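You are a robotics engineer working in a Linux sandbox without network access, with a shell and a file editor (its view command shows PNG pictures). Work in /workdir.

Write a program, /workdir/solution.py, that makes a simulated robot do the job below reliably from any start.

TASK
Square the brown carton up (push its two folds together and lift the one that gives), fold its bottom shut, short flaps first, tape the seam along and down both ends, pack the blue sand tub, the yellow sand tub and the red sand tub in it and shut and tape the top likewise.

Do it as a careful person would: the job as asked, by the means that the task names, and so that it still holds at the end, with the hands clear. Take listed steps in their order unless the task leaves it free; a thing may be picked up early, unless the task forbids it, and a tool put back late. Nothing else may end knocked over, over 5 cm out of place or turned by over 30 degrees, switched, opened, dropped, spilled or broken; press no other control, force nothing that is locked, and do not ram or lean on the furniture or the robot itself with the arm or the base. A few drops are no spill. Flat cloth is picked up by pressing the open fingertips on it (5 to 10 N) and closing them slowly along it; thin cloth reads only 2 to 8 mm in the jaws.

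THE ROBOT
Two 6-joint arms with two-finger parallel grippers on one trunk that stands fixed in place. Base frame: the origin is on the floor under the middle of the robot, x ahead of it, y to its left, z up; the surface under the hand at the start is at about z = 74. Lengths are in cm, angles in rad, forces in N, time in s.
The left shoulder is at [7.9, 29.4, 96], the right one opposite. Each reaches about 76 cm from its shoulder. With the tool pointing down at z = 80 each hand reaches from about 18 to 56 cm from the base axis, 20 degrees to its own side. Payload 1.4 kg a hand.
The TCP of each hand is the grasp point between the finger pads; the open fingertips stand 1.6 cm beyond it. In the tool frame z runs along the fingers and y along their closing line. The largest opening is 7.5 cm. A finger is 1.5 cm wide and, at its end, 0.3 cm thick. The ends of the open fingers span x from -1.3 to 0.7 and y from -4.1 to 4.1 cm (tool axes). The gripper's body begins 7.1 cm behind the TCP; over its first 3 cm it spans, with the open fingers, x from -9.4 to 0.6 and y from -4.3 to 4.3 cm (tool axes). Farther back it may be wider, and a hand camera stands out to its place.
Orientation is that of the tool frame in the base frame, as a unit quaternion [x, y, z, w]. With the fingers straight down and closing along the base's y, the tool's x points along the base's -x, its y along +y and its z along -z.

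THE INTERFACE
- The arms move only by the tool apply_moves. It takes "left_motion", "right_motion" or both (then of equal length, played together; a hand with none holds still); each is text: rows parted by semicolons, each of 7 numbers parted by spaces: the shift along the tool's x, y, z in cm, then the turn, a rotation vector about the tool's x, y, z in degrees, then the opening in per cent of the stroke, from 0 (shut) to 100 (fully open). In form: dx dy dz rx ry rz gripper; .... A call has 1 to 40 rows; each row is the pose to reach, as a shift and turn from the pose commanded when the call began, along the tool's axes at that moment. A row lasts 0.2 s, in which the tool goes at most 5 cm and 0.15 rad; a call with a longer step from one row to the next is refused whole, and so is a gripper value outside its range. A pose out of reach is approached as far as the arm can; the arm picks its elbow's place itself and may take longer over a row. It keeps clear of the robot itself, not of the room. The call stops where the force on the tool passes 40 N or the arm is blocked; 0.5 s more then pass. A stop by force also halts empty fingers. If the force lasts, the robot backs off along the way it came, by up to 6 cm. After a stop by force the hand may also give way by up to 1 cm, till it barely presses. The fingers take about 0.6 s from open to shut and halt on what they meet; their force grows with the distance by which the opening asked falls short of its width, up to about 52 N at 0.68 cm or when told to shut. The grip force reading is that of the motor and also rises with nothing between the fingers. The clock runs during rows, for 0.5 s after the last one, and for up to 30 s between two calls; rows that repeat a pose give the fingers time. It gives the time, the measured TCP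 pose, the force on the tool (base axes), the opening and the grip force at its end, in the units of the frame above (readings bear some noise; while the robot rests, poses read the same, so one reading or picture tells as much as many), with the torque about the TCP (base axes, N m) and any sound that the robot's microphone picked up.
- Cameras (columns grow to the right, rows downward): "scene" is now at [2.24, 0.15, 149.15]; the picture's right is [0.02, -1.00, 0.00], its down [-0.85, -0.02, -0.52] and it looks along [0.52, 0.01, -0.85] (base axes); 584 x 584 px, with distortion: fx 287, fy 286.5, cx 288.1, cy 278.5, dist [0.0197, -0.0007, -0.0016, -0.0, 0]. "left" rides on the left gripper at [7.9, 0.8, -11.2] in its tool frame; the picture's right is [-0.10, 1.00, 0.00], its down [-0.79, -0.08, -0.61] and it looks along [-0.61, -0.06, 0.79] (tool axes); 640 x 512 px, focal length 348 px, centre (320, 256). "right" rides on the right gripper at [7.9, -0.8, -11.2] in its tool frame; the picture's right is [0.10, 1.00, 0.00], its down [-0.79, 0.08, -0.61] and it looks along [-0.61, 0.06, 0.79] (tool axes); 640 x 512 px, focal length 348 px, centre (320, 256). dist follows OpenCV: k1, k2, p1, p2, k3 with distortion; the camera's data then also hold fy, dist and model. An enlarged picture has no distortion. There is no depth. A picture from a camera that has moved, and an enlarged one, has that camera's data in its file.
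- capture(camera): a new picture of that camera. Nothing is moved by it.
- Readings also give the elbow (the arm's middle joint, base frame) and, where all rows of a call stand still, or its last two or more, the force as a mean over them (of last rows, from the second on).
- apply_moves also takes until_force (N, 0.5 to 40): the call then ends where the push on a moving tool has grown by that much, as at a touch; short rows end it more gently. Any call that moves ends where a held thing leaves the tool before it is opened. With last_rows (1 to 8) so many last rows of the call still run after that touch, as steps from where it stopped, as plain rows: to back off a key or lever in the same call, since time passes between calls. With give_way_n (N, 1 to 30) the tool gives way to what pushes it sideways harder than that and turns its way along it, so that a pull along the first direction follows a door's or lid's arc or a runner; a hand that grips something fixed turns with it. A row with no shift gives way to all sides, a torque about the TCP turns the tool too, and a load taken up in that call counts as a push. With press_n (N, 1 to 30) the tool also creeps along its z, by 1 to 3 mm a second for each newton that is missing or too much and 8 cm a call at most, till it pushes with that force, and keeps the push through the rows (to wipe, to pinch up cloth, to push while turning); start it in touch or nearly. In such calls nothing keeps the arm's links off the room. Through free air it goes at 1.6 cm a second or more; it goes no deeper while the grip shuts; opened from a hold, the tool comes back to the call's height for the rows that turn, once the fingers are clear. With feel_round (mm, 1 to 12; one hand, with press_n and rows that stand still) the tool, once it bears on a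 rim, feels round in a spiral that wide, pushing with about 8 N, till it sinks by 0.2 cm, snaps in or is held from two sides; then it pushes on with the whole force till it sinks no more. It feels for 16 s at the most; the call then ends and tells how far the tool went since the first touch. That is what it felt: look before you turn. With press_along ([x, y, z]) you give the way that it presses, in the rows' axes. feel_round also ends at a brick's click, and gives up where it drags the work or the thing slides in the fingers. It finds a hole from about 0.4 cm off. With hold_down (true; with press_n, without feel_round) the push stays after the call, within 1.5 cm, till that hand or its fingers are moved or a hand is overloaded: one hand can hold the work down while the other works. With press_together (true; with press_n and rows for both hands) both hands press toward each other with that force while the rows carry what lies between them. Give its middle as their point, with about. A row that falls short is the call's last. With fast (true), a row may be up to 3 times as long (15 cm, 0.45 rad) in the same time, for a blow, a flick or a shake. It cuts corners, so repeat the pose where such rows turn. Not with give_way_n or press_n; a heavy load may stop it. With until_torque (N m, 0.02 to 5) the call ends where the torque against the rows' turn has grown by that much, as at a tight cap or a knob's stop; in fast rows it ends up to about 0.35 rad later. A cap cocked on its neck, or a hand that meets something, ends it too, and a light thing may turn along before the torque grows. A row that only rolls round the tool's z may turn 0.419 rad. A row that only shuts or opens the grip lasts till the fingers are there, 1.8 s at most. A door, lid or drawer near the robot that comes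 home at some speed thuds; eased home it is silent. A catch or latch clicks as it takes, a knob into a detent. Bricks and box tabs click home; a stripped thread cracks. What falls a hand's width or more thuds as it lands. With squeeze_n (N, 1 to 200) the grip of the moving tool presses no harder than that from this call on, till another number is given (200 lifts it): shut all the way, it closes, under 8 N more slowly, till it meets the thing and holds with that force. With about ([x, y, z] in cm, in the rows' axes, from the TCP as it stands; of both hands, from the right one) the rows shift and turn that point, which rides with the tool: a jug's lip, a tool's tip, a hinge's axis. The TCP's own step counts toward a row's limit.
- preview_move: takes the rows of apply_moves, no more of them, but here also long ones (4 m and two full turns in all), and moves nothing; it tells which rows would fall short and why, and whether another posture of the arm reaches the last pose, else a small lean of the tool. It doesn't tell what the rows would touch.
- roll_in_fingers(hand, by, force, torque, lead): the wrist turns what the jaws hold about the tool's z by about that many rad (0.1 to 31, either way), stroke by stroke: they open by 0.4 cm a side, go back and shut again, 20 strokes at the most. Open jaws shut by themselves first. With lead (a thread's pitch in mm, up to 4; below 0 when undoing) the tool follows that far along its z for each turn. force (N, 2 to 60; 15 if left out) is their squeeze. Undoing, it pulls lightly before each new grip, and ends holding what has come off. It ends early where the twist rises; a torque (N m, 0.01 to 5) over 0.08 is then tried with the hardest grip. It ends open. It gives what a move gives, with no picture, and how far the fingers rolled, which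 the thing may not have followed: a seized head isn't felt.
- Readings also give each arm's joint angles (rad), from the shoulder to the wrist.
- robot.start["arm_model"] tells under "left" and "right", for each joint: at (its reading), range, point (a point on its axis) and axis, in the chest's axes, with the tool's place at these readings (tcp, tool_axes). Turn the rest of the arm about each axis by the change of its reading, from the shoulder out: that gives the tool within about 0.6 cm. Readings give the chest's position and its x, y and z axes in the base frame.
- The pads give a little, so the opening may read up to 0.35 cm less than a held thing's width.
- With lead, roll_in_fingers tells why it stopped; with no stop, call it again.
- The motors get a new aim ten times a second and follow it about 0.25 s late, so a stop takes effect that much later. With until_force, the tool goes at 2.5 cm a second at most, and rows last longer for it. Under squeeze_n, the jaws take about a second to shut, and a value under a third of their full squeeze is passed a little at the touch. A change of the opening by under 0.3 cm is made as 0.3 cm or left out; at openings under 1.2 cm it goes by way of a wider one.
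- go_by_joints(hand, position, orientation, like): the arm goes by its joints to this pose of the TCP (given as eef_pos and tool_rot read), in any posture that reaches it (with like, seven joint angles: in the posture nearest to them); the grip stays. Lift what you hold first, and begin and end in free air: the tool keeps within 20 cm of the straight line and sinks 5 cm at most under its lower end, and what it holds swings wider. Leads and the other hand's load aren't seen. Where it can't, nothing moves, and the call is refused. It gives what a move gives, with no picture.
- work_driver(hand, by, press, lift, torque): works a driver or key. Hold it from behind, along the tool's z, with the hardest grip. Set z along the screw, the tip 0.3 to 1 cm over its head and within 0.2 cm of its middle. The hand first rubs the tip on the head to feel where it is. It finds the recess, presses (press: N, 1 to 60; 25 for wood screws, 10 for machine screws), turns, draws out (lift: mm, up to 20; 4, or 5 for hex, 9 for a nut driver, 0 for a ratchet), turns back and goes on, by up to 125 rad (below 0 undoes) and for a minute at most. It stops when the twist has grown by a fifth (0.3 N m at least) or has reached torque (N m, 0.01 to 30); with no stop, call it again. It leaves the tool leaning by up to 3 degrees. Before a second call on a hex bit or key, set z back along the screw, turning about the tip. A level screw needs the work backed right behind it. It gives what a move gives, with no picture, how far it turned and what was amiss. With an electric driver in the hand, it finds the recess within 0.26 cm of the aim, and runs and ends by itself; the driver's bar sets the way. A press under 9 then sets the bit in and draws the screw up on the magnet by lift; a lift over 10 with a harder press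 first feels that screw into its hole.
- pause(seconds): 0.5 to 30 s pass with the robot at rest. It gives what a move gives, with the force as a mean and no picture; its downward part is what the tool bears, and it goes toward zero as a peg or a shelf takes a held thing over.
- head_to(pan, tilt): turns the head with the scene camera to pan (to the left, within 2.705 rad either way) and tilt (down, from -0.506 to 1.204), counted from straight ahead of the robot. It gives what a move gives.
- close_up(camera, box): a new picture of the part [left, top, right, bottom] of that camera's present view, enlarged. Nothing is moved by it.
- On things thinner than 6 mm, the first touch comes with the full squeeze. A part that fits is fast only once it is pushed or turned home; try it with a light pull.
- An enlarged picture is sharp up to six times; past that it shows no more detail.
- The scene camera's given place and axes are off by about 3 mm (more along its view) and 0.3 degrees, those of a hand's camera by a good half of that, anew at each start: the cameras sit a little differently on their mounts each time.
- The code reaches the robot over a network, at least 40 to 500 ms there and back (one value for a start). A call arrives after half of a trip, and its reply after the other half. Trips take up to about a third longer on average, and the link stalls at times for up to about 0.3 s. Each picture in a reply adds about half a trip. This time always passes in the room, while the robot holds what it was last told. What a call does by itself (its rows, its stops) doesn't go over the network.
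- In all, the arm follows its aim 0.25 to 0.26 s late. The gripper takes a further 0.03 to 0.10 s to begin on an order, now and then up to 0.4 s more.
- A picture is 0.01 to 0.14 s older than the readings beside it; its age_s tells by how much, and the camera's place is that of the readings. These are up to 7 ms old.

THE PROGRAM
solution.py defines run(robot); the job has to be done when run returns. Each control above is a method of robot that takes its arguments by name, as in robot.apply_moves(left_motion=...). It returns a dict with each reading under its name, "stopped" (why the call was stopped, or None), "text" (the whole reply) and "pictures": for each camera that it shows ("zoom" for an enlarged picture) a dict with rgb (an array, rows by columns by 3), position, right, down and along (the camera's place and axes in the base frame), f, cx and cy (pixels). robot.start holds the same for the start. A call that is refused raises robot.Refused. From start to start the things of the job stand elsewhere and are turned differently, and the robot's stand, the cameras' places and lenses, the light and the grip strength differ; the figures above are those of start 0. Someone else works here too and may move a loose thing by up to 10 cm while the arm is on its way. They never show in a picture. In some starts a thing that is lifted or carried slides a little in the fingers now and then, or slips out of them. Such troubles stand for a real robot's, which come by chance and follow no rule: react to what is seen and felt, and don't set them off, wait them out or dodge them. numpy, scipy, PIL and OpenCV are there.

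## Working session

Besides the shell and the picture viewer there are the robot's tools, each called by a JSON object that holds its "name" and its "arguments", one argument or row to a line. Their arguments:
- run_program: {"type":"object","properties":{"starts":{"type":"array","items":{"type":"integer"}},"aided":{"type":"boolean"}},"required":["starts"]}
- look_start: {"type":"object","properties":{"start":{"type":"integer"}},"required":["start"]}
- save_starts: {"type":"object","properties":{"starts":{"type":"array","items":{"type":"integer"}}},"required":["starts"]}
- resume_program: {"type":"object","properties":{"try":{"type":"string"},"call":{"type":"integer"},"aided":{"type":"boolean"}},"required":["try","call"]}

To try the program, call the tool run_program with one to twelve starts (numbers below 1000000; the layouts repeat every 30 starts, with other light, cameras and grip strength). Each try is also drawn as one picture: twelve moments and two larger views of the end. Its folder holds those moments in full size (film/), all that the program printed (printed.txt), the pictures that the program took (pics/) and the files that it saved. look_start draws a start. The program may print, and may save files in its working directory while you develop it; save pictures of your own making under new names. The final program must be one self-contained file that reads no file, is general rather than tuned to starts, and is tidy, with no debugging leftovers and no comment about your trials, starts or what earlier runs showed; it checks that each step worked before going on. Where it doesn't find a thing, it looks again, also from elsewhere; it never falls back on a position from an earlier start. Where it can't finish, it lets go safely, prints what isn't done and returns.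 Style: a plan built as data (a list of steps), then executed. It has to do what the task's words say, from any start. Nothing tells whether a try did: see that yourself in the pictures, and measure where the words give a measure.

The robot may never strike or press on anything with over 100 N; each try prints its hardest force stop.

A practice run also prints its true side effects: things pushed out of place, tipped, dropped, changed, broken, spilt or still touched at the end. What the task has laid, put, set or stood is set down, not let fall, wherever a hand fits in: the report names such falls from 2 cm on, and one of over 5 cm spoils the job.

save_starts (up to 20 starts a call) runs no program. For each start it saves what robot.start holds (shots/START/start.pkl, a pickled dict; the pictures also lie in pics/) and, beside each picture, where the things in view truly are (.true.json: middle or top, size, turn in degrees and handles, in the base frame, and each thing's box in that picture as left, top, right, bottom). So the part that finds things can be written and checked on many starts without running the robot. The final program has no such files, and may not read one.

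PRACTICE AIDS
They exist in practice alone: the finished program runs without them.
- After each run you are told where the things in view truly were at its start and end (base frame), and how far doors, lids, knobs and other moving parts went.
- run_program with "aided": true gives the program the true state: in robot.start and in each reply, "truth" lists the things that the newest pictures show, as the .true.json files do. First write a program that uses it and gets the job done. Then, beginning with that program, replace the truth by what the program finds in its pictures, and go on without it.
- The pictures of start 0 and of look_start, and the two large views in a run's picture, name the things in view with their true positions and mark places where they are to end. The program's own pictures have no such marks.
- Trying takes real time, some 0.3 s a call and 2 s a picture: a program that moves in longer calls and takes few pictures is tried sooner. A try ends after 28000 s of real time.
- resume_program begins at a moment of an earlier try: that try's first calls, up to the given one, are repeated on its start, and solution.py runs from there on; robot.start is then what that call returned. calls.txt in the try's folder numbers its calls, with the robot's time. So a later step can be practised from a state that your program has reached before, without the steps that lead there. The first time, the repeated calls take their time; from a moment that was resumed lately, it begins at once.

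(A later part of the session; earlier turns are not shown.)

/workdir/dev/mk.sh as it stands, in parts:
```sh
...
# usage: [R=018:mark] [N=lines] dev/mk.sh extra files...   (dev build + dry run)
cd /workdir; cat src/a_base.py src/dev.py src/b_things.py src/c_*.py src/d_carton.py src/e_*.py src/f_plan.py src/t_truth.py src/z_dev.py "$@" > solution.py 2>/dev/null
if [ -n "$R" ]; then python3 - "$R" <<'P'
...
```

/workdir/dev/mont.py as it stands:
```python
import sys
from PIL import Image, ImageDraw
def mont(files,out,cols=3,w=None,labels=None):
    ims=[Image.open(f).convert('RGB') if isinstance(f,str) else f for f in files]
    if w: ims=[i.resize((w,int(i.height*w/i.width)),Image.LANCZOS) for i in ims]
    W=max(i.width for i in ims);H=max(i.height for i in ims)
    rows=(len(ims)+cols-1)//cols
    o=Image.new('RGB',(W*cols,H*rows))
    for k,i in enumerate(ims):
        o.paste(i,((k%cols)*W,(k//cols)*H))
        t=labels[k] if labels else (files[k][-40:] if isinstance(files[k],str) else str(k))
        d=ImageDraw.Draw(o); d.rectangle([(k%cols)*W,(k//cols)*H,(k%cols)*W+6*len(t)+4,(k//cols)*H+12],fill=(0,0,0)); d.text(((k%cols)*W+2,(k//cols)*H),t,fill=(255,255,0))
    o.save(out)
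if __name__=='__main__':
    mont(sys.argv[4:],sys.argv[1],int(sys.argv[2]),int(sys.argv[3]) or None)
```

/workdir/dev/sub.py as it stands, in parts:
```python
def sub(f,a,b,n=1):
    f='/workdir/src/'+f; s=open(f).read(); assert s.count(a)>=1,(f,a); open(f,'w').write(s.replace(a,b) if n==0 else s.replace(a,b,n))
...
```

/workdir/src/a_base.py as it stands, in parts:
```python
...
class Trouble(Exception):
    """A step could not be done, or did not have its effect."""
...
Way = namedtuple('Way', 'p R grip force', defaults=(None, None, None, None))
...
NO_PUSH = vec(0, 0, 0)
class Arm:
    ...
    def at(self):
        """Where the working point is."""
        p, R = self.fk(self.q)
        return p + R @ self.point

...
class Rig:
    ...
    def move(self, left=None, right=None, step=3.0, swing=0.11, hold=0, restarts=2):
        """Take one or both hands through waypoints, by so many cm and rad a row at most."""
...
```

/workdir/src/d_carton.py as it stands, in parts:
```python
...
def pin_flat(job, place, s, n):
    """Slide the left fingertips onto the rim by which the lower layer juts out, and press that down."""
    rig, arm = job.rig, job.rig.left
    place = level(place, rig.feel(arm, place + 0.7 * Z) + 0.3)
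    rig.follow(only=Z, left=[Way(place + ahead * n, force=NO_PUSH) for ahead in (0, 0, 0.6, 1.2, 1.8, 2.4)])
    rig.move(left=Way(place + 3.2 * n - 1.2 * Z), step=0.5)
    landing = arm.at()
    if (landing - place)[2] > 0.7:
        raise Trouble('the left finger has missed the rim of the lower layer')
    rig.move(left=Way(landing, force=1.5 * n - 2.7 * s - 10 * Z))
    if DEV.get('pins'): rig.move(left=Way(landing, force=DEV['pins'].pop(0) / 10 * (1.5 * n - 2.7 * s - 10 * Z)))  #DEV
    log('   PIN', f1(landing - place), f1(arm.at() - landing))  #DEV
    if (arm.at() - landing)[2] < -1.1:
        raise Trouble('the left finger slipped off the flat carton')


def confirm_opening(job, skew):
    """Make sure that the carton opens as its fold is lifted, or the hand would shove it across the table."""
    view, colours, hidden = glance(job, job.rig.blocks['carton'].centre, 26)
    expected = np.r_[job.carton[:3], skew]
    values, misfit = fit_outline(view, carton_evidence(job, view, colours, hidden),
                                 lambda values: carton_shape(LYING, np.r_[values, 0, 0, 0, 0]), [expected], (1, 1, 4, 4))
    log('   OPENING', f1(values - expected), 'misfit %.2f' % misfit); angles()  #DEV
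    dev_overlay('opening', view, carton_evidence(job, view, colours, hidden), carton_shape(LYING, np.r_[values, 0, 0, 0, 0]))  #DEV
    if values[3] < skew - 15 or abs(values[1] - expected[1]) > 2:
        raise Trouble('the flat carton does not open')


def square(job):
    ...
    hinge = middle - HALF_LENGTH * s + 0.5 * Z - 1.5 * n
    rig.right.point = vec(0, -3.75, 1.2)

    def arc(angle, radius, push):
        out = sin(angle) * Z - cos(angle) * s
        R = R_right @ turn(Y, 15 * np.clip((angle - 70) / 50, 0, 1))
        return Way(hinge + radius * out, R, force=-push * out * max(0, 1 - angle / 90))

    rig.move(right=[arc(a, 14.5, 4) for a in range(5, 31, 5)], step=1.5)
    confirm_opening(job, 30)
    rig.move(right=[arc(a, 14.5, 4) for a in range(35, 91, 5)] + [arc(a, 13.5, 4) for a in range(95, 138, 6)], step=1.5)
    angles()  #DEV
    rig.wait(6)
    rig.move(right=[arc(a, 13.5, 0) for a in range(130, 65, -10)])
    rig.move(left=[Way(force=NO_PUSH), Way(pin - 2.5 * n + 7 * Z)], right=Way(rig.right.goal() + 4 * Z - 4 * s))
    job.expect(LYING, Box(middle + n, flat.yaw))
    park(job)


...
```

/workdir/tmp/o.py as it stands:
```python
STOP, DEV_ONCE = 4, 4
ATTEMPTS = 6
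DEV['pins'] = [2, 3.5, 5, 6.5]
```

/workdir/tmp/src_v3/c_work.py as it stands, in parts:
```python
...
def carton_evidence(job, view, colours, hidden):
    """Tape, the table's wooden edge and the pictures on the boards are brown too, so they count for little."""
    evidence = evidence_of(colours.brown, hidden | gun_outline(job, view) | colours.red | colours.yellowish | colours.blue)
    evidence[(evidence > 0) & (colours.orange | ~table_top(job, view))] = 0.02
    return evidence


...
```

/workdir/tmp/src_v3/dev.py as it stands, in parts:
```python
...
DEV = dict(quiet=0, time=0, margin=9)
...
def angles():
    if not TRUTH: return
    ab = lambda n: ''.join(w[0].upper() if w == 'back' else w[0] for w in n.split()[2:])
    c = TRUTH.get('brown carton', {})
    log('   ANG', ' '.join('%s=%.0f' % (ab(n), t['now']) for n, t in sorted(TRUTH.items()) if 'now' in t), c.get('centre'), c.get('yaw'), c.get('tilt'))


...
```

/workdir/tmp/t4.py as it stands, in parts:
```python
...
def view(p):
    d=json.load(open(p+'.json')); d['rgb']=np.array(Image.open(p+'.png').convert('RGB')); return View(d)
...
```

```bash
cd /workdir && ./py dev/mont.py tmp/m.png 3 560 runs/121_start197/opening_*.jpg runs/121_start194/opening_*.jpg runs/121_start0/opening_*.jpg runs/121_start5/opening_*.jpg; grep -n "def dev_overlay" -A16 src/*.py; grep -n -B12 -A3 "OPENING" runs/121_start197/log.txt | cut -c1-250
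```

```text
src/t_truth.py:44:def dev_overlay(name, view, evidence, parts):
src/t_truth.py-45-    im = view.rgb.copy(); im[evidence == 0] //= 2
src/t_truth.py-46-    for P in parts: cv2.polylines(im, [cv2.convexHull(np.round(view.pixel(P) * 16).astype(np.int32))], True, (0, 255, 0), 1, cv2.LINE_AA, 4)
src/t_truth.py-47-    cv2.imwrite('%s_%04d.jpg' % (name, DEV['time']), im[..., ::-1])
src/t_truth.py-48-
src/t_truth.py-49-
src/t_truth.py-50-def dev_seen(name, p, yaw=None):
src/t_truth.py-51-    t = DEV.get('fresh', {}).get(name)
src/t_truth.py-52-    log('   SEEN', name, DEV.pop('like', ''), f1(p[:2]), '' if t is None else 'err ' + f1(np.array(p[:2]) - t['centre'][:2]) + ('' if yaw is None else ' %.1f' % (yaw - t['yaw'])))
src/t_truth.py-53-
src/t_truth.py-54-
src/t_truth.py-55-def gun_truth(job, seam):
src/t_truth.py-56-    t = DEV.get('fresh', {}).get('red tape gun')
src/t_truth.py-57-    if t and not DEV.get('dry'):
src/t_truth.py-58-        p, R = seam.arm.fk(seam.arm.q)
src/t_truth.py-59-        c = p + R @ ((vec(-3.8, -0.95, 0) - job.grasp.place) @ job.grasp.axes)
src/t_truth.py-60-        e = vec(*t['centre']) - c
133-   F l miss (-0.0 0.1 -0.0) extra (0.0 0.0 0.1)
134-   F l miss (0.1 0.1 -0.2) extra (0.0 0.0 0.0)
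135-   F l miss (0.2 0.1 -0.0) extra (0.0 0.0 -0.1)
136-   F l miss (0.1 0.1 -0.0) extra (0.0 0.0 -0.2)
137-   F l miss (0.4 0.3 -0.0) extra (0.0 0.0 -0.2)
138-t245 l (45.8 -22.6 73.6) e(-0.2 -0.7 1.1) w0.0 
139-t247 l (45.6 -23.3 74.8) e(-0.1 -0.1 -0.1) F(1.5 -2.7 -10.0)lag 7.3*0.60 w0.0 
140-t248 l (45.6 -23.3 74.8) e(0.1 -0.3 -0.0) F(0.3 -0.5 -2.0)lag 4.1*1.00 w0.0 
141-   PIN (3.0 -0.7 -0.1) (0.1 -0.3 -0.0)
142-t250 r (55.7 -46.5 74.7) e(0.0 0.6 -0.1) F(-0.0 4.0 0.0)lag 2.3*1.00 w7.5 
143-   ANG Bbf=0 Btf=0 Bw=176 fbf=-0 ftf=0 lbf=0 ltf=0 lw=4 rbf=0 [58.2, -19.9, 74.2] -88.0 0
144-t253 r (55.7 -44.6 81.8) e(-0.4 0.1 -1.5) F(-0.0 2.3 -1.3)lag 1.8*1.00 w7.5 
145:   OPENING (1.4 1.5 -0.9 6.1) misfit 0.08
146-   ANG Bbf=1 Btf=0 Bw=164 fbf=-0 ftf=0 lbf=0 ltf=0 lw=16 rbf=-0 [58.0, -18.7, 77.0] -87.0 13
147-t258 r (55.6 -22.2 83.7) e(-0.0 -0.0 -0.3) w7.5 
148-   ANG Bbf=1 Btf=-1 Bw=177 fbf=1 ftf=1 lbf=-0 ltf=-0 lw=3 rbf=-0 [58.4, -14.7, 74.9] -89.0 3
--
231-   F l miss (0.1 -0.2 0.2) extra (0.0 0.0 0.3)
232-   F l miss (-0.0 0.3 -0.9) extra (0.0 0.0 0.4)
233-   F l miss (0.0 0.1 0.0) extra (0.0 0.0 -0.3)
234-   F l miss (0.3 0.2 -0.0) extra (0.0 0.0 -0.3)
235-   F l miss (0.2 0.3 0.0) extra (0.0 0.0 -0.3)
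236-t388 l (46.2 -22.1 73.6) e(-0.1 -0.6 1.1) w0.0 
237-t390 l (46.1 -22.8 74.8) e(-0.4 -0.1 -0.2) F(1.4 -2.7 -10.0)lag 7.4*0.65 w0.0 
238-t391 l (46.1 -22.8 74.8) e(-0.2 -0.1 -0.1) F(0.5 -1.0 -3.5)lag 5.0*1.00 w0.0 
239-   PIN (3.1 -0.7 -0.1) (-0.2 -0.1 -0.1)
240-t393 r (55.4 -46.4 74.8) e(0.2 0.7 -0.1) F(0.1 4.0 0.0)lag 2.2*1.00 w7.5 
241-   ANG Bbf=0 Btf=-1 Bw=176 fbf=0 ftf=1 lbf=-0 ltf=-0 lw=4 rbf=0 [58.7, -19.9, 74.2] -91.0 0
242-t396 r (55.5 -44.4 81.8) e(-0.6 0.3 -1.6) F(0.1 2.3 -1.3)lag 1.8*1.00 w7.5 
243:   OPENING (0.8 1.3 -1.6 -1.5) misfit 0.04
244-   ANG Bbf=1 Btf=-1 Bw=156 fbf=-0 ftf=1 lbf=0 ltf=-0 lw=24 rbf=-0 [58.5, -19.3, 74.5] -91.0 2
245-t401 r (56.0 -22.0 83.7) e(0.4 -0.5 0.6) w7.5 
246-   ANG Bbf=-1 Btf=-1 Bw=48 fbf=-1 ftf=1 lbf=4 ltf=-0 lw=132 rbf=-0 [58.7, -18.7, 74.2] -89.0 0
```

View /workdir/tmp/m.png

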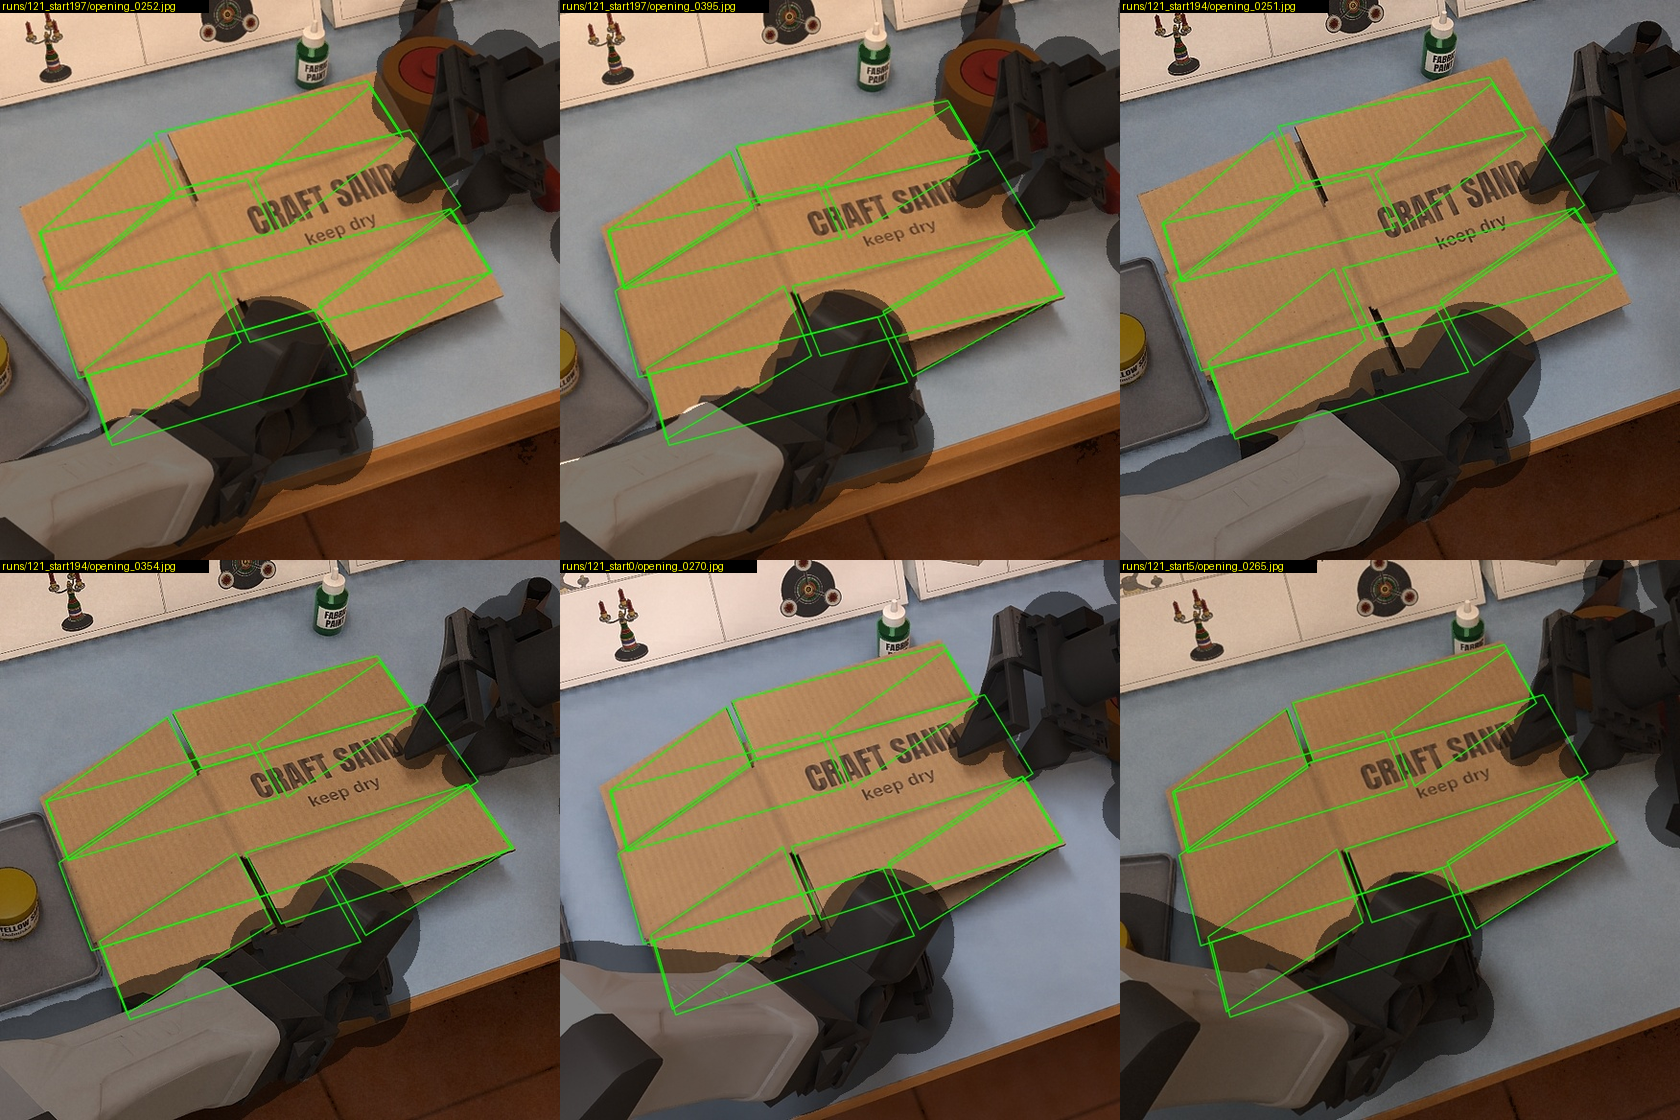

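```bash
cd /workdir && cat > tmp/e.py <<'E'
from sub import *
sub('d_carton.py', '''    if DEV.get('pins'): rig.move(left=Way(landing, force=DEV['pins'].pop(0) / 10 * (1.5 * n - 2.7 * s - 10 * Z)))  #DEV
''', '')
sub('d_carton.py', '''    rig.move(right=[arc(a, 14.5, 4) for a in range(5, 31, 5)], step=1.5)
    confirm_opening(job, 30)
    rig.move(right=[arc(a, 14.5, 4) for a in range(35, 91, 5)] + [arc(a, 13.5, 4) for a in range(95, 138, 6)], step=1.5)
''', '''    mode = DEV['pins'].pop(0) if DEV.get('pins') else None  #DEV
    if mode == 'off': rig.move(left=Way(rig.left.at() - 2.5 * n + 0.6 * Z, force=NO_PUSH))  #DEV
    elif mode: rig.move(left=Way(rig.left.at(), force=mode / 10 * (1.5 * n - 2.7 * s - 10 * Z)))  #DEV
    for first, last in ((5, 30), (35, 40), (45, 50)):
        rig.move(right=[arc(a, 14.5, 4) for a in range(first, last + 1, 5)], step=1.5)
        confirm_opening(job, last)
    if mode:
        rig.move(right=[arc(a, 14.5, 0) for a in range(40, -1, -10)], step=1.5); angles()
        raise Trouble('test')
    rig.move(right=[arc(a, 14.5, 4) for a in range(55, 91, 5)] + [arc(a, 13.5, 4) for a in range(95, 138, 6)], step=1.5)
''')
sub('d_carton.py', '''    if values[3] < skew - 15 or abs(values[1] - expected[1]) > 2:
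        raise Trouble('the flat carton does not open')
''', '''    pickle.dump((view.__dict__, carton_evidence(job, view, colours, hidden), job.carton, skew), open('open_%04d.pkl' % DEV['time'], 'wb'))  #DEV
''')
E
PYTHONPATH=dev ./py tmp/e.py && printf "STOP, DEV_ONCE = 4, 5\nATTEMPTS = 6\nDEV['pins'] = ['off', 1.2]\n" > tmp/o.py && dev/mk.sh tmp/o.py
```

```text
   BENT 0
DRY FAIL RuntimeError(Trouble('test')) [('run', 2436), ('attempt', 2418), ('dev_trouble', 611)]
```

{"name": "run_program", "arguments": {
  "starts": [77,1,53,8,44,12],
  "aided": true
}}

```text
start 77: the program ran to its end; ended at 576 s after 255 calls; force stops 0; side effects: none; picture: runs/122_start77/film.png
truly, at the start (base frame, cm): blue sand tub middle [49.8, 7.0, 76.5], turned -88.0 degrees; brown carton inside top [49.9, -22.3, 81.8], turned -105.0 degrees; yellow sand tub middle [55.7, -0.9, 76.5], turned -51.0 degrees; red sand tub middle [58.8, 8.5, 76.5], turned -81.0 degrees; brown carton front bottom flap middle [45.7, -21.2, 74.2], turned to 0.0 degrees (shut 90.0, open 0.0); brown carton left bottom flap middle [47.0, -17.9, 74.8], turned to 0.0 degrees (shut 90.0, open 0.0); brown carton back bottom flap middle [41.7, -35.6, 75.1], turned to 0.0 degrees (shut 90.0, open 0.0); brown carton left wall middle [55.2, -20.1, 74.8], turned to 2.0 degrees (shut 90.0, open 0.0); brown carton back wall middle [50.3, -38.0, 75.1], turned to 178.0 degrees (shut 90.0, open 0.0); folded yellow t-shirt middle [56.8, 30.8, 77.1], turned -89.0 degrees; folded yellow t-shirt middle [57.9, 30.1, 75.0], turned -91.0 degrees; brown carton left top flap middle [63.3, -22.3, 74.8], turned to 0.0 degrees (shut 90.0, open 0.0); brown carton front top flap middle [62.8, -25.8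, 74.2], turned to 0.0 degrees (shut 90.0, open 0.0); brown carton back top flap middle [58.9, -40.3, 75.1], turned to 0.0 degrees (shut 90.0, open 0.0); order tray middle [55.2, 4.0, 74.6], turned -69.0 degrees
truly, at the end (base frame, cm): brown carton middle [58.1, -19.2, 74.2], turned -89.0 degrees; blue sand tub middle [50.0, 7.8, 76.5], turned -90.0 degrees; yellow sand tub middle [56.0, 0.6, 76.5], turned -56.0 degrees; red sand tub middle [59.1, 9.1, 76.5], turned -84.0 degrees; brown carton right bottom flap middle [49.8, -30.4, 81.9], turned to 0.1 degrees (shut 90.0, open 0.0); folded yellow t-shirt middle [56.8, 30.8, 77.1], turned -89.0 degrees; folded yellow t-shirt middle [57.9, 30.1, 75.0], turned -91.0 degrees; brown carton back bottom flap middle [49.2, -19.2, 89.6], turned to -1.3 degrees (shut 90.0, open 0.0)
truly, parts that move: brown carton front bottom flap turns from 90 (shut) to 0 (open) degrees: 0 at the start, -0.1 to 1.5 on the way, -0 at the end; brown carton left bottom flap turns from 90 (shut) to 0 (open) degrees: 0 at the start, -1.2 to 3.4 on the way, 1.3 at the end; brown carton back bottom flap turns from 90 (shut) to 0 (open) degrees: 0 at the start, -1.3 to 1.4 on the way, -1.3 at the end; brown carton left wall turns from 90 (shut) to 0 (open) degrees: 2 at the start, 2 to 135 on the way, 90.6 at the end; brown carton back wall turns from 90 (shut) to 0 (open) degrees: 178 at the start, 45 to 178 on the way, 89.4 at the end; brown carton left top flap turns from 90 (shut) to 0 (open) degrees: 0 at the start, -0.8 to 0 on the way, -0.7 at the end; brown carton front top flap turns from 90 (shut) to 0 (open) degrees: 0 at the start, 0 to 1.2 on the way, 1 at the end; brown carton back top flap turns from 90 (shut) to 0 (open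) degrees: 0 at the start, -0.7 to 0.1 on the way, -0.6 at the end
Trouble with "square the carton": test.
Trouble with "square the carton": test.

start 1: the program ran to its end; ended at 645 s after 337 calls; force stops 0; side effects: none; picture: runs/122_start1/film.png
truly, at the start (base frame, cm): brown carton middle [46.4, -19.4, 74.2], turned -78.0 degrees; blue sand tub middle [48.6, 13.9, 76.5], turned -108.0 degrees; brown carton inside top [42.1, -20.3, 81.8], turned -78.0 degrees; yellow sand tub middle [51.6, 4.6, 76.5], turned -70.0 degrees; red sand tub middle [57.7, 12.4, 76.5], turned -101.0 degrees; brown carton left bottom flap middle [37.4, -17.7, 74.8], turned to 0.0 degrees (shut 90.0, open 0.0); brown carton front bottom flap middle [37.8, -21.3, 74.2], turned to 0.0 degrees (shut 90.0, open 0.0); brown carton left wall middle [45.7, -15.9, 74.8], turned to 2.0 degrees (shut 90.0, open 0.0); brown carton back bottom flap middle [41.0, -35.9, 75.1], turned to 0.0 degrees (shut 90.0, open 0.0); folded yellow t-shirt middle [51.8, 35.8, 77.1], turned -89.0 degrees; brown carton left top flap middle [54.0, -14.1, 74.8], turned to 0.0 degrees (shut 90.0, open 0.0); brown carton back wall middle [49.7, -34.0, 75.1], turned to 178.0 degrees (shut 90.0, open 0.0); brown carton front top flap middle [55.1, -17.5, 74.2], turned to 0.0 degrees (shut 90.0, open 0.0); folded yellow t-shirt middle [52.9, 35.1, 75.0], turned -91.0 degrees; brown carton back top flap middle [58.3, -32.1, 75.1], turned to 0.0 degrees (shut 90.0, open 0.0); order tray middle [52.7, 9.3, 74.6], turned -89.0 degrees
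truly, at the end (base frame, cm): brown carton middle [53.3, -16.6, 74.2], turned -94.0 degrees; blue sand tub middle [48.6, 13.9, 76.5], turned -108.0 degrees; brown carton inside top [48.9, -16.3, 81.8], turned -94.0 degrees; yellow sand tub middle [51.6, 4.6, 76.5], turned -70.0 degrees; red sand tub middle [57.7, 12.4, 76.5], turned -101.0 degrees; brown carton right bottom flap middle [43.6, -34.4, 74.8], turned to 0.0 degrees (shut 90.0, open 0.0); folded yellow t-shirt middle [51.8, 35.8, 77.1], turned -89.0 degrees; brown carton back bottom flap middle [43.4, -30.9, 75.9], turned to 0.4 degrees (shut 90.0, open 0.0); folded yellow t-shirt middle [52.9, 35.1, 75.0], turned -91.0 degrees; brown carton back wall middle [52.3, -31.5, 75.9], turned to 174.9 degrees (shut 90.0, open 0.0)
truly, parts that move: brown carton left bottom flap turns from 90 (shut) to 0 (open) degrees: 0 at the start, 0 to 0.3 on the way, 0.2 at the end; brown carton front bottom flap turns from 90 (shut) to 0 (open) degrees: 0 at the start, -0.2 to 0.1 on the way, 0.1 at the end; brown carton left wall turns from 90 (shut) to 0 (open) degrees: 2 at the start, 2 to 42.8 on the way, 5.1 at the end; brown carton back bottom flap turns from 90 (shut) to 0 (open) degrees: 0 at the start, 0 to 0.5 on the way, 0.4 at the end; brown carton left top flap turns from 90 (shut) to 0 (open) degrees: 0 at the start, 0 to 0.1 on the way, 0.1 at the end; brown carton back wall turns from 90 (shut) to 0 (open) degrees: 178 at the start, 137.2 to 178 on the way, 174.9 at the end; brown carton front top flap turns from 90 (shut) to 0 (open) degrees: 0 at the start, 0 to 0.1 on the way, 0.1 at the end; brown carton back top flap turns from 90 (shut) to 0 (open) degrees: 0 at the start, 0 to 0.2 on the way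, 0.2 at the end
Trouble with "square the carton": test.
Trouble with "square the carton": the flat carton slid from under the left finger.
Trouble with "square the carton": test.
Trouble with "square the carton": the flat carton slid from under the left finger.
Trouble with "square the carton": the flat carton slid from under the left finger.

start 53: the program ran to its end; ended at 597 s after 308 calls; force stops 1, the hardest at 40 N; side effects: none; picture: runs/122_start53/film.png
truly, at the start (base frame, cm): brown carton middle [41.4, -25.7, 74.2], turned -85.0 degrees; blue sand tub middle [49.1, 4.8, 76.5], turned -113.0 degrees; brown carton inside top [36.9, -26.0, 81.8], turned -85.0 degrees; yellow sand tub middle [51.3, -4.8, 76.5], turned -75.0 degrees; red sand tub middle [58.0, 2.5, 76.5], turned -106.0 degrees; brown carton front bottom flap middle [32.5, -26.4, 74.2], turned to 0.0 degrees (shut 90.0, open 0.0); brown carton left bottom flap middle [32.6, -22.9, 74.8], turned to 0.0 degrees (shut 90.0, open 0.0); brown carton left wall middle [41.0, -22.2, 74.8], turned to 2.0 degrees (shut 90.0, open 0.0); brown carton back bottom flap middle [33.8, -41.4, 75.1], turned to 0.0 degrees (shut 90.0, open 0.0); brown carton back wall middle [42.7, -40.6, 75.1], turned to 178.0 degrees (shut 90.0, open 0.0); brown carton left top flap middle [49.5, -21.4, 74.8], turned to 0.0 degrees (shut 90.0, open 0.0); brown carton front top flap middle [50.2, -24.9, 74.2], turned to 0.0 degrees (shut 90.0, open 0.0); brown carton back top flap middle [51.5, -39.8, 75.1], turned to 0.0 degrees (shut 90.0, open 0.0); folded yellow t-shirt middle [46.8, 25.8, 77.1], turned -89.0 degrees; folded yellow t-shirt middle [47.9, 25.1, 75.0], turned -91.0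 degrees; order tray middle [52.8, -0.2, 74.6], turned -94.0 degrees
truly, at the end (base frame, cm): brown carton middle [53.3, -19.5, 74.2], turned -93.0 degrees; blue sand tub middle [49.0, 5.9, 76.5], turned -108.0 degrees; brown carton inside top [48.8, -19.3, 81.8], turned -93.0 degrees; yellow sand tub middle [51.9, -3.4, 76.5], turned -71.0 degrees; red sand tub middle [58.0, 4.4, 76.5], turned -101.0 degrees; brown carton right bottom flap middle [43.8, -37.6, 74.4], turned to 0.1 degrees (shut 90.0, open 0.0); folded yellow t-shirt middle [46.8, 25.8, 77.1], turned -89.0 degrees; brown carton back bottom flap middle [43.6, -34.0, 75.1], turned to 0.3 degrees (shut 90.0, open 0.0); folded yellow t-shirt middle [47.9, 25.1, 75.0], turned -91.0 degrees; brown carton back wall middle [52.5, -34.5, 75.1], turned to 178.0 degrees (shut 90.0, open 0.0); red tape gun middle [50.4, -66.9, 76.9], turned -8.0 degrees
truly, parts that move: brown carton front bottom flap turns from 90 (shut) to 0 (open) degrees: 0 at the start, -0.1 to 1.3 on the way, 0.4 at the end; brown carton left bottom flap turns from 90 (shut) to 0 (open) degrees: 0 at the start, -0.8 to 0.3 on the way, -0.8 at the end; brown carton left wall turns from 90 (shut) to 0 (open) degrees: 2 at the start, 2 to 10.2 on the way, 2 at the end; brown carton back bottom flap turns from 90 (shut) to 0 (open) degrees: 0 at the start, 0 to 1.1 on the way, 0.3 at the end; brown carton back wall turns from 90 (shut) to 0 (open) degrees: 178 at the start, 169.8 to 178 on the way, 178 at the end; brown carton left top flap turns from 90 (shut) to 0 (open) degrees: 0 at the start, 0 to 0.5 on the way, 0.2 at the end; brown carton front top flap turns from 90 (shut) to 0 (open) degrees: 0 at the start, -0.1 to 0.1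 on the way, -0 at the end; brown carton back top flap turns from 90 (shut) to 0 (open) degrees: 0 at the start, 0 to 0.3 on the way, 0.1 at the end
Trouble with "square the carton": test.
Trouble with "square the carton": test.
Trouble with "slide the flat carton into reach": a move was stopped: stopped in row 2 (left hand): the force on the tool passed its limit at 40 N (the readings are from after the stop); the commanded pose is now the measured one.
Trouble with "square the carton": the flat carton slid from under the left finger.
Trouble with "square the carton": the flat carton slid from under the left finger.

start 8: the program ran to its end; ended at 528 s after 248 calls; force stops 0; side effects: none; picture: runs/122_start8/film.png
truly, at the start (base frame, cm): blue sand tub middle [51.2, 20.7, 76.5], turned -102.0 degrees; brown carton inside top [48.2, -12.2, 81.8], turned -88.0 degrees; yellow sand tub middle [55.1, 11.7, 76.5], turned -65.0 degrees; red sand tub middle [60.4, 20.0, 76.5], turned -95.0 degrees; brown carton left bottom flap middle [44.0, -8.9, 74.8], turned to 0.0 degrees (shut 90.0, open 0.0); brown carton front bottom flap middle [43.8, -12.4, 74.2], turned to 0.0 degrees (shut 90.0, open 0.0); brown carton back bottom flap middle [44.4, -27.4, 75.1], turned to 0.0 degrees (shut 90.0, open 0.0); brown carton left wall middle [52.5, -8.5, 74.8], turned to 2.0 degrees (shut 90.0, open 0.0); folded yellow t-shirt middle [56.8, 40.8, 77.1], turned -89.0 degrees; brown carton back wall middle [53.2, -27.0, 75.1], turned to 178.0 degrees (shut 90.0, open 0.0); folded yellow t-shirt middle [57.9, 40.1, 75.0], turned -91.0 degrees; brown carton left top flap middle [61.0, -8.2, 74.8], turned to 0.0 degrees (shut 90.0, open 0.0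); brown carton front top flap middle [61.5, -11.7, 74.2], turned to 0.0 degrees (shut 90.0, open 0.0); brown carton back top flap middle [62.1, -26.7, 75.1], turned to 0.0 degrees (shut 90.0, open 0.0)
truly, at the end (base frame, cm): brown carton middle [58.1, -14.0, 74.2], turned -91.0 degrees; blue sand tub middle [51.2, 20.7, 76.5], turned -102.0 degrees; yellow sand tub middle [55.1, 11.7, 76.5], turned -65.0 degrees; red sand tub middle [60.4, 20.0, 76.5], turned -95.0 degrees; folded yellow t-shirt middle [56.8, 40.8, 77.1], turned -89.0 degrees; brown carton right bottom flap middle [49.4, -25.0, 81.9], turned to 0.0 degrees (shut 90.0, open 0.0); folded yellow t-shirt middle [57.9, 40.1, 75.0], turned -91.0 degrees
truly, parts that move: brown carton left bottom flap turns from 90 (shut) to 0 (open) degrees: 0 at the start, 0 to 0.5 on the way, 0.5 at the end; brown carton front bottom flap turns from 90 (shut) to 0 (open) degrees: 0 at the start, -0.1 to 0.2 on the way, -0 at the end; brown carton back bottom flap turns from 90 (shut) to 0 (open) degrees: 0 at the start, 0 to 0.5 on the way, 0.4 at the end; brown carton left wall turns from 90 (shut) to 0 (open) degrees: 2 at the start, 2 to 135 on the way, 90.4 at the end; brown carton back wall turns from 90 (shut) to 0 (open) degrees: 178 at the start, 45 to 178 on the way, 89.6 at the end; brown carton left top flap turns from 90 (shut) to 0 (open) degrees: 0 at the start, 0 to 0.1 on the way, 0.1 at the end; brown carton front top flap turns from 90 (shut) to 0 (open) degrees: 0 at the start, 0 to 0.1 on the way, 0.1 at the end; brown carton back top flap turns from 90 (shut) to 0 (open) degrees: 0 at the start, 0 to 0.3 on the way, 0.3 at the end
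Trouble with "square the carton": test.
Trouble with "square the carton": test.

start 44: the program ran to its end; ended at 450 s after 234 calls; force stops 0; side effects: none; picture: runs/122_start44/film.png
truly, at the start (base frame, cm): blue sand tub middle [49.5, 3.7, 76.5], turned -109.0 degrees; brown carton inside top [47.0, -26.0, 81.8], turned -90.0 degrees; yellow sand tub middle [52.3, -5.7, 76.5], turned -71.0 degrees; red sand tub middle [58.5, 2.0, 76.5], turned -102.0 degrees; brown carton left bottom flap middle [43.0, -22.5, 74.8], turned to 0.0 degrees (shut 90.0, open 0.0); brown carton front bottom flap middle [42.6, -26.0, 74.2], turned to 0.0 degrees (shut 90.0, open 0.0); brown carton left wall middle [51.5, -22.5, 74.8], turned to 2.0 degrees (shut 90.0, open 0.0); brown carton back bottom flap middle [42.6, -41.0, 75.1], turned to 0.0 degrees (shut 90.0, open 0.0); folded yellow t-shirt middle [51.8, 25.8, 77.1], turned -89.0 degrees; folded yellow t-shirt middle [52.9, 25.1, 75.0], turned -91.0 degrees; brown carton back wall middle [51.5, -41.0, 75.1], turned to 178.0 degrees (shut 90.0, open 0.0); brown carton left top flap middle [60.0, -22.5, 74.8], turned to 0.0 degrees (shut 90.0, open 0.0); brown carton front top flap middle [60.4, -26.0, 74.2], turned to 0.0 degrees (shut 90.0, open 0.0); order tray middle [53.5, -1.0, 74.6], turned -90.0 degrees; brown carton back top flap middle [60.4, -41.0, 75.1], turned to 0.0 degrees (shut 90.0, open 0.0)
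truly, at the end (base frame, cm): brown carton middle [53.4, -23.0, 74.2], turned -91.0 degrees; blue sand tub middle [49.5, 4.5, 76.5], turned -108.0 degrees; yellow sand tub middle [52.5, -2.4, 76.5], turned -72.0 degrees; red sand tub middle [58.5, 2.8, 76.5], turned -102.0 degrees; brown carton right bottom flap middle [44.6, -33.9, 81.9], turned to 0.0 degrees (shut 90.0, open 0.0); brown carton back bottom flap middle [44.5, -22.7, 89.5], turned to 0.4 degrees (shut 90.0, open 0.0); folded yellow t-shirt middle [51.8, 25.8, 77.1], turned -89.0 degrees; brown carton right wall middle [53.1, -34.1, 81.9], turned to 90.2 degrees (shut 90.0, open 0.0); folded yellow t-shirt middle [52.9, 25.1, 75.0], turned -91.0 degrees; brown carton back wall middle [53.4, -22.9, 89.5], turned to 89.8 degrees (shut 90.0, open 0.0); brown carton front bottom flap middle [44.5, -22.7, 74.2], turned to -0.0 degrees (shut 90.0, open 0.0)
truly, parts that move: brown carton left bottom flap turns from 90 (shut) to 0 (open) degrees: 0 at the start, 0 to 0.4 on the way, 0.4 at the end; brown carton front bottom flap turns from 90 (shut) to 0 (open) degrees: 0 at the start, -0.3 to 0.1 on the way, -0 at the end; brown carton left wall turns from 90 (shut) to 0 (open) degrees: 2 at the start, 2 to 135 on the way, 90.2 at the end; brown carton back bottom flap turns from 90 (shut) to 0 (open) degrees: 0 at the start, 0 to 0.5 on the way, 0.4 at the end; brown carton back wall turns from 90 (shut) to 0 (open) degrees: 178 at the start, 45 to 178 on the way, 89.8 at the end; brown carton left top flap turns from 90 (shut) to 0 (open) degrees: 0 at the start, 0 to 0.1 on the way, 0.1 at the end; brown carton front top flap turns from 90 (shut) to 0 (open) degrees: 0 at the start, 0 to 0.2 on the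 way, 0.2 at the end; brown carton back top flap turns from 90 (shut) to 0 (open) degrees: 0 at the start, 0 to 0.2 on the way, 0.2 at the end
Trouble with "square the carton": test.
Trouble with "square the carton": test.

start 12: the program ran to its end; ended at 553 s after 258 calls; force stops 0; side effects: none; picture: runs/122_start12/film.png
truly, at the start (base frame, cm): brown carton middle [44.4, -15.5, 74.2], turned -103.0 degrees; blue sand tub middle [43.3, 20.0, 76.5], turned -103.0 degrees; brown carton inside top [40.1, -14.4, 81.8], turned -103.0 degrees; yellow sand tub middle [47.0, 10.9, 76.5], turned -66.0 degrees; red sand tub middle [52.4, 19.2, 76.5], turned -97.0 degrees; brown carton left bottom flap middle [36.9, -10.1, 74.8], turned to 0.0 degrees (shut 90.0, open 0.0); brown carton front bottom flap middle [35.8, -13.4, 74.2], turned to 0.0 degrees (shut 90.0, open 0.0); order tray middle [47.7, 15.7, 74.6], turned -85.0 degrees; brown carton left wall middle [45.2, -12.0, 74.8], turned to 2.0 degrees (shut 90.0, open 0.0); brown carton back bottom flap middle [32.4, -28.0, 75.1], turned to 0.0 degrees (shut 90.0, open 0.0); folded yellow t-shirt middle [46.8, 40.8, 77.1], turned -89.0 degrees; brown carton back wall middle [41.0, -30.1, 75.1], turned to 178.0 degrees (shut 90.0, open 0.0); folded yellow t-shirt middle [47.9, 40.1, 75.0], turned -91.0 degrees; brown carton left top flap middle [53.5, -14.0, 74.8], turned to 0.0 degrees (shut 90.0, open 0.0); brown carton front top flap middle [53.1, -17.5, 74.2], turned to 0.0 degrees (shut 90.0, open 0.0); brown carton back top flap middle [49.7, -32.1, 75.1], turned to 0.0 degrees (shut 90.0, open 0.0)
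truly, at the end (base frame, cm): brown carton middle [53.0, -7.9, 74.2], turned -91.0 degrees; blue sand tub middle [43.3, 20.1, 76.5], turned -104.0 degrees; brown carton inside top [48.5, -7.8, 81.9], turned -91.0 degrees; yellow sand tub middle [47.0, 11.0, 76.5], turned -66.0 degrees; red sand tub middle [52.4, 19.2, 76.5], turned -97.0 degrees; folded yellow t-shirt middle [46.8, 40.8, 77.1], turned -89.0 degrees; folded yellow t-shirt middle [47.9, 40.1, 75.0], turned -91.0 degrees; tea towel middle [47.7, -68.9, 76.1], its own corners [[36.5, -69.5, 74.1], [45.6, -73.7, 74.1], [60.5, -71.2, 74.1], [46.2, -71.6, 79.9]], 20% lying open; brown carton right bottom flap middle [44.3, -18.8, 81.9], turned to 0.0 degrees (shut 90.0, open 0.0); order tray middle [47.7, 15.8, 74.6], turned -85.0 degrees
truly, parts that move: brown carton left bottom flap turns from 90 (shut) to 0 (open) degrees: 0 at the start, 0 to 0.5 on the way, 0.5 at the end; brown carton front bottom flap turns from 90 (shut) to 0 (open) degrees: 0 at the start, -0.3 to 0.1 on the way, -0 at the end; brown carton left wall turns from 90 (shut) to 0 (open) degrees: 2 at the start, 2 to 135 on the way, 90.5 at the end; brown carton back bottom flap turns from 90 (shut) to 0 (open) degrees: 0 at the start, 0 to 0.2 on the way, 0.2 at the end; brown carton back wall turns from 90 (shut) to 0 (open) degrees: 178 at the start, 45 to 178 on the way, 89.5 at the end; brown carton left top flap turns from 90 (shut) to 0 (open) degrees: 0 at the start, 0 to 0.1 on the way, 0.1 at the end; brown carton front top flap turns from 90 (shut) to 0 (open) degrees: 0 at the start, 0 to 0.2 on the way, 0.2 at the end; brown carton back top flap turns from 90 (shut) to 0 (open) degrees: 0 at the start, 0 to 0.2 on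 the way, 0.2 at the end
Trouble with "square the carton": test.
Trouble with "square the carton": test.
```

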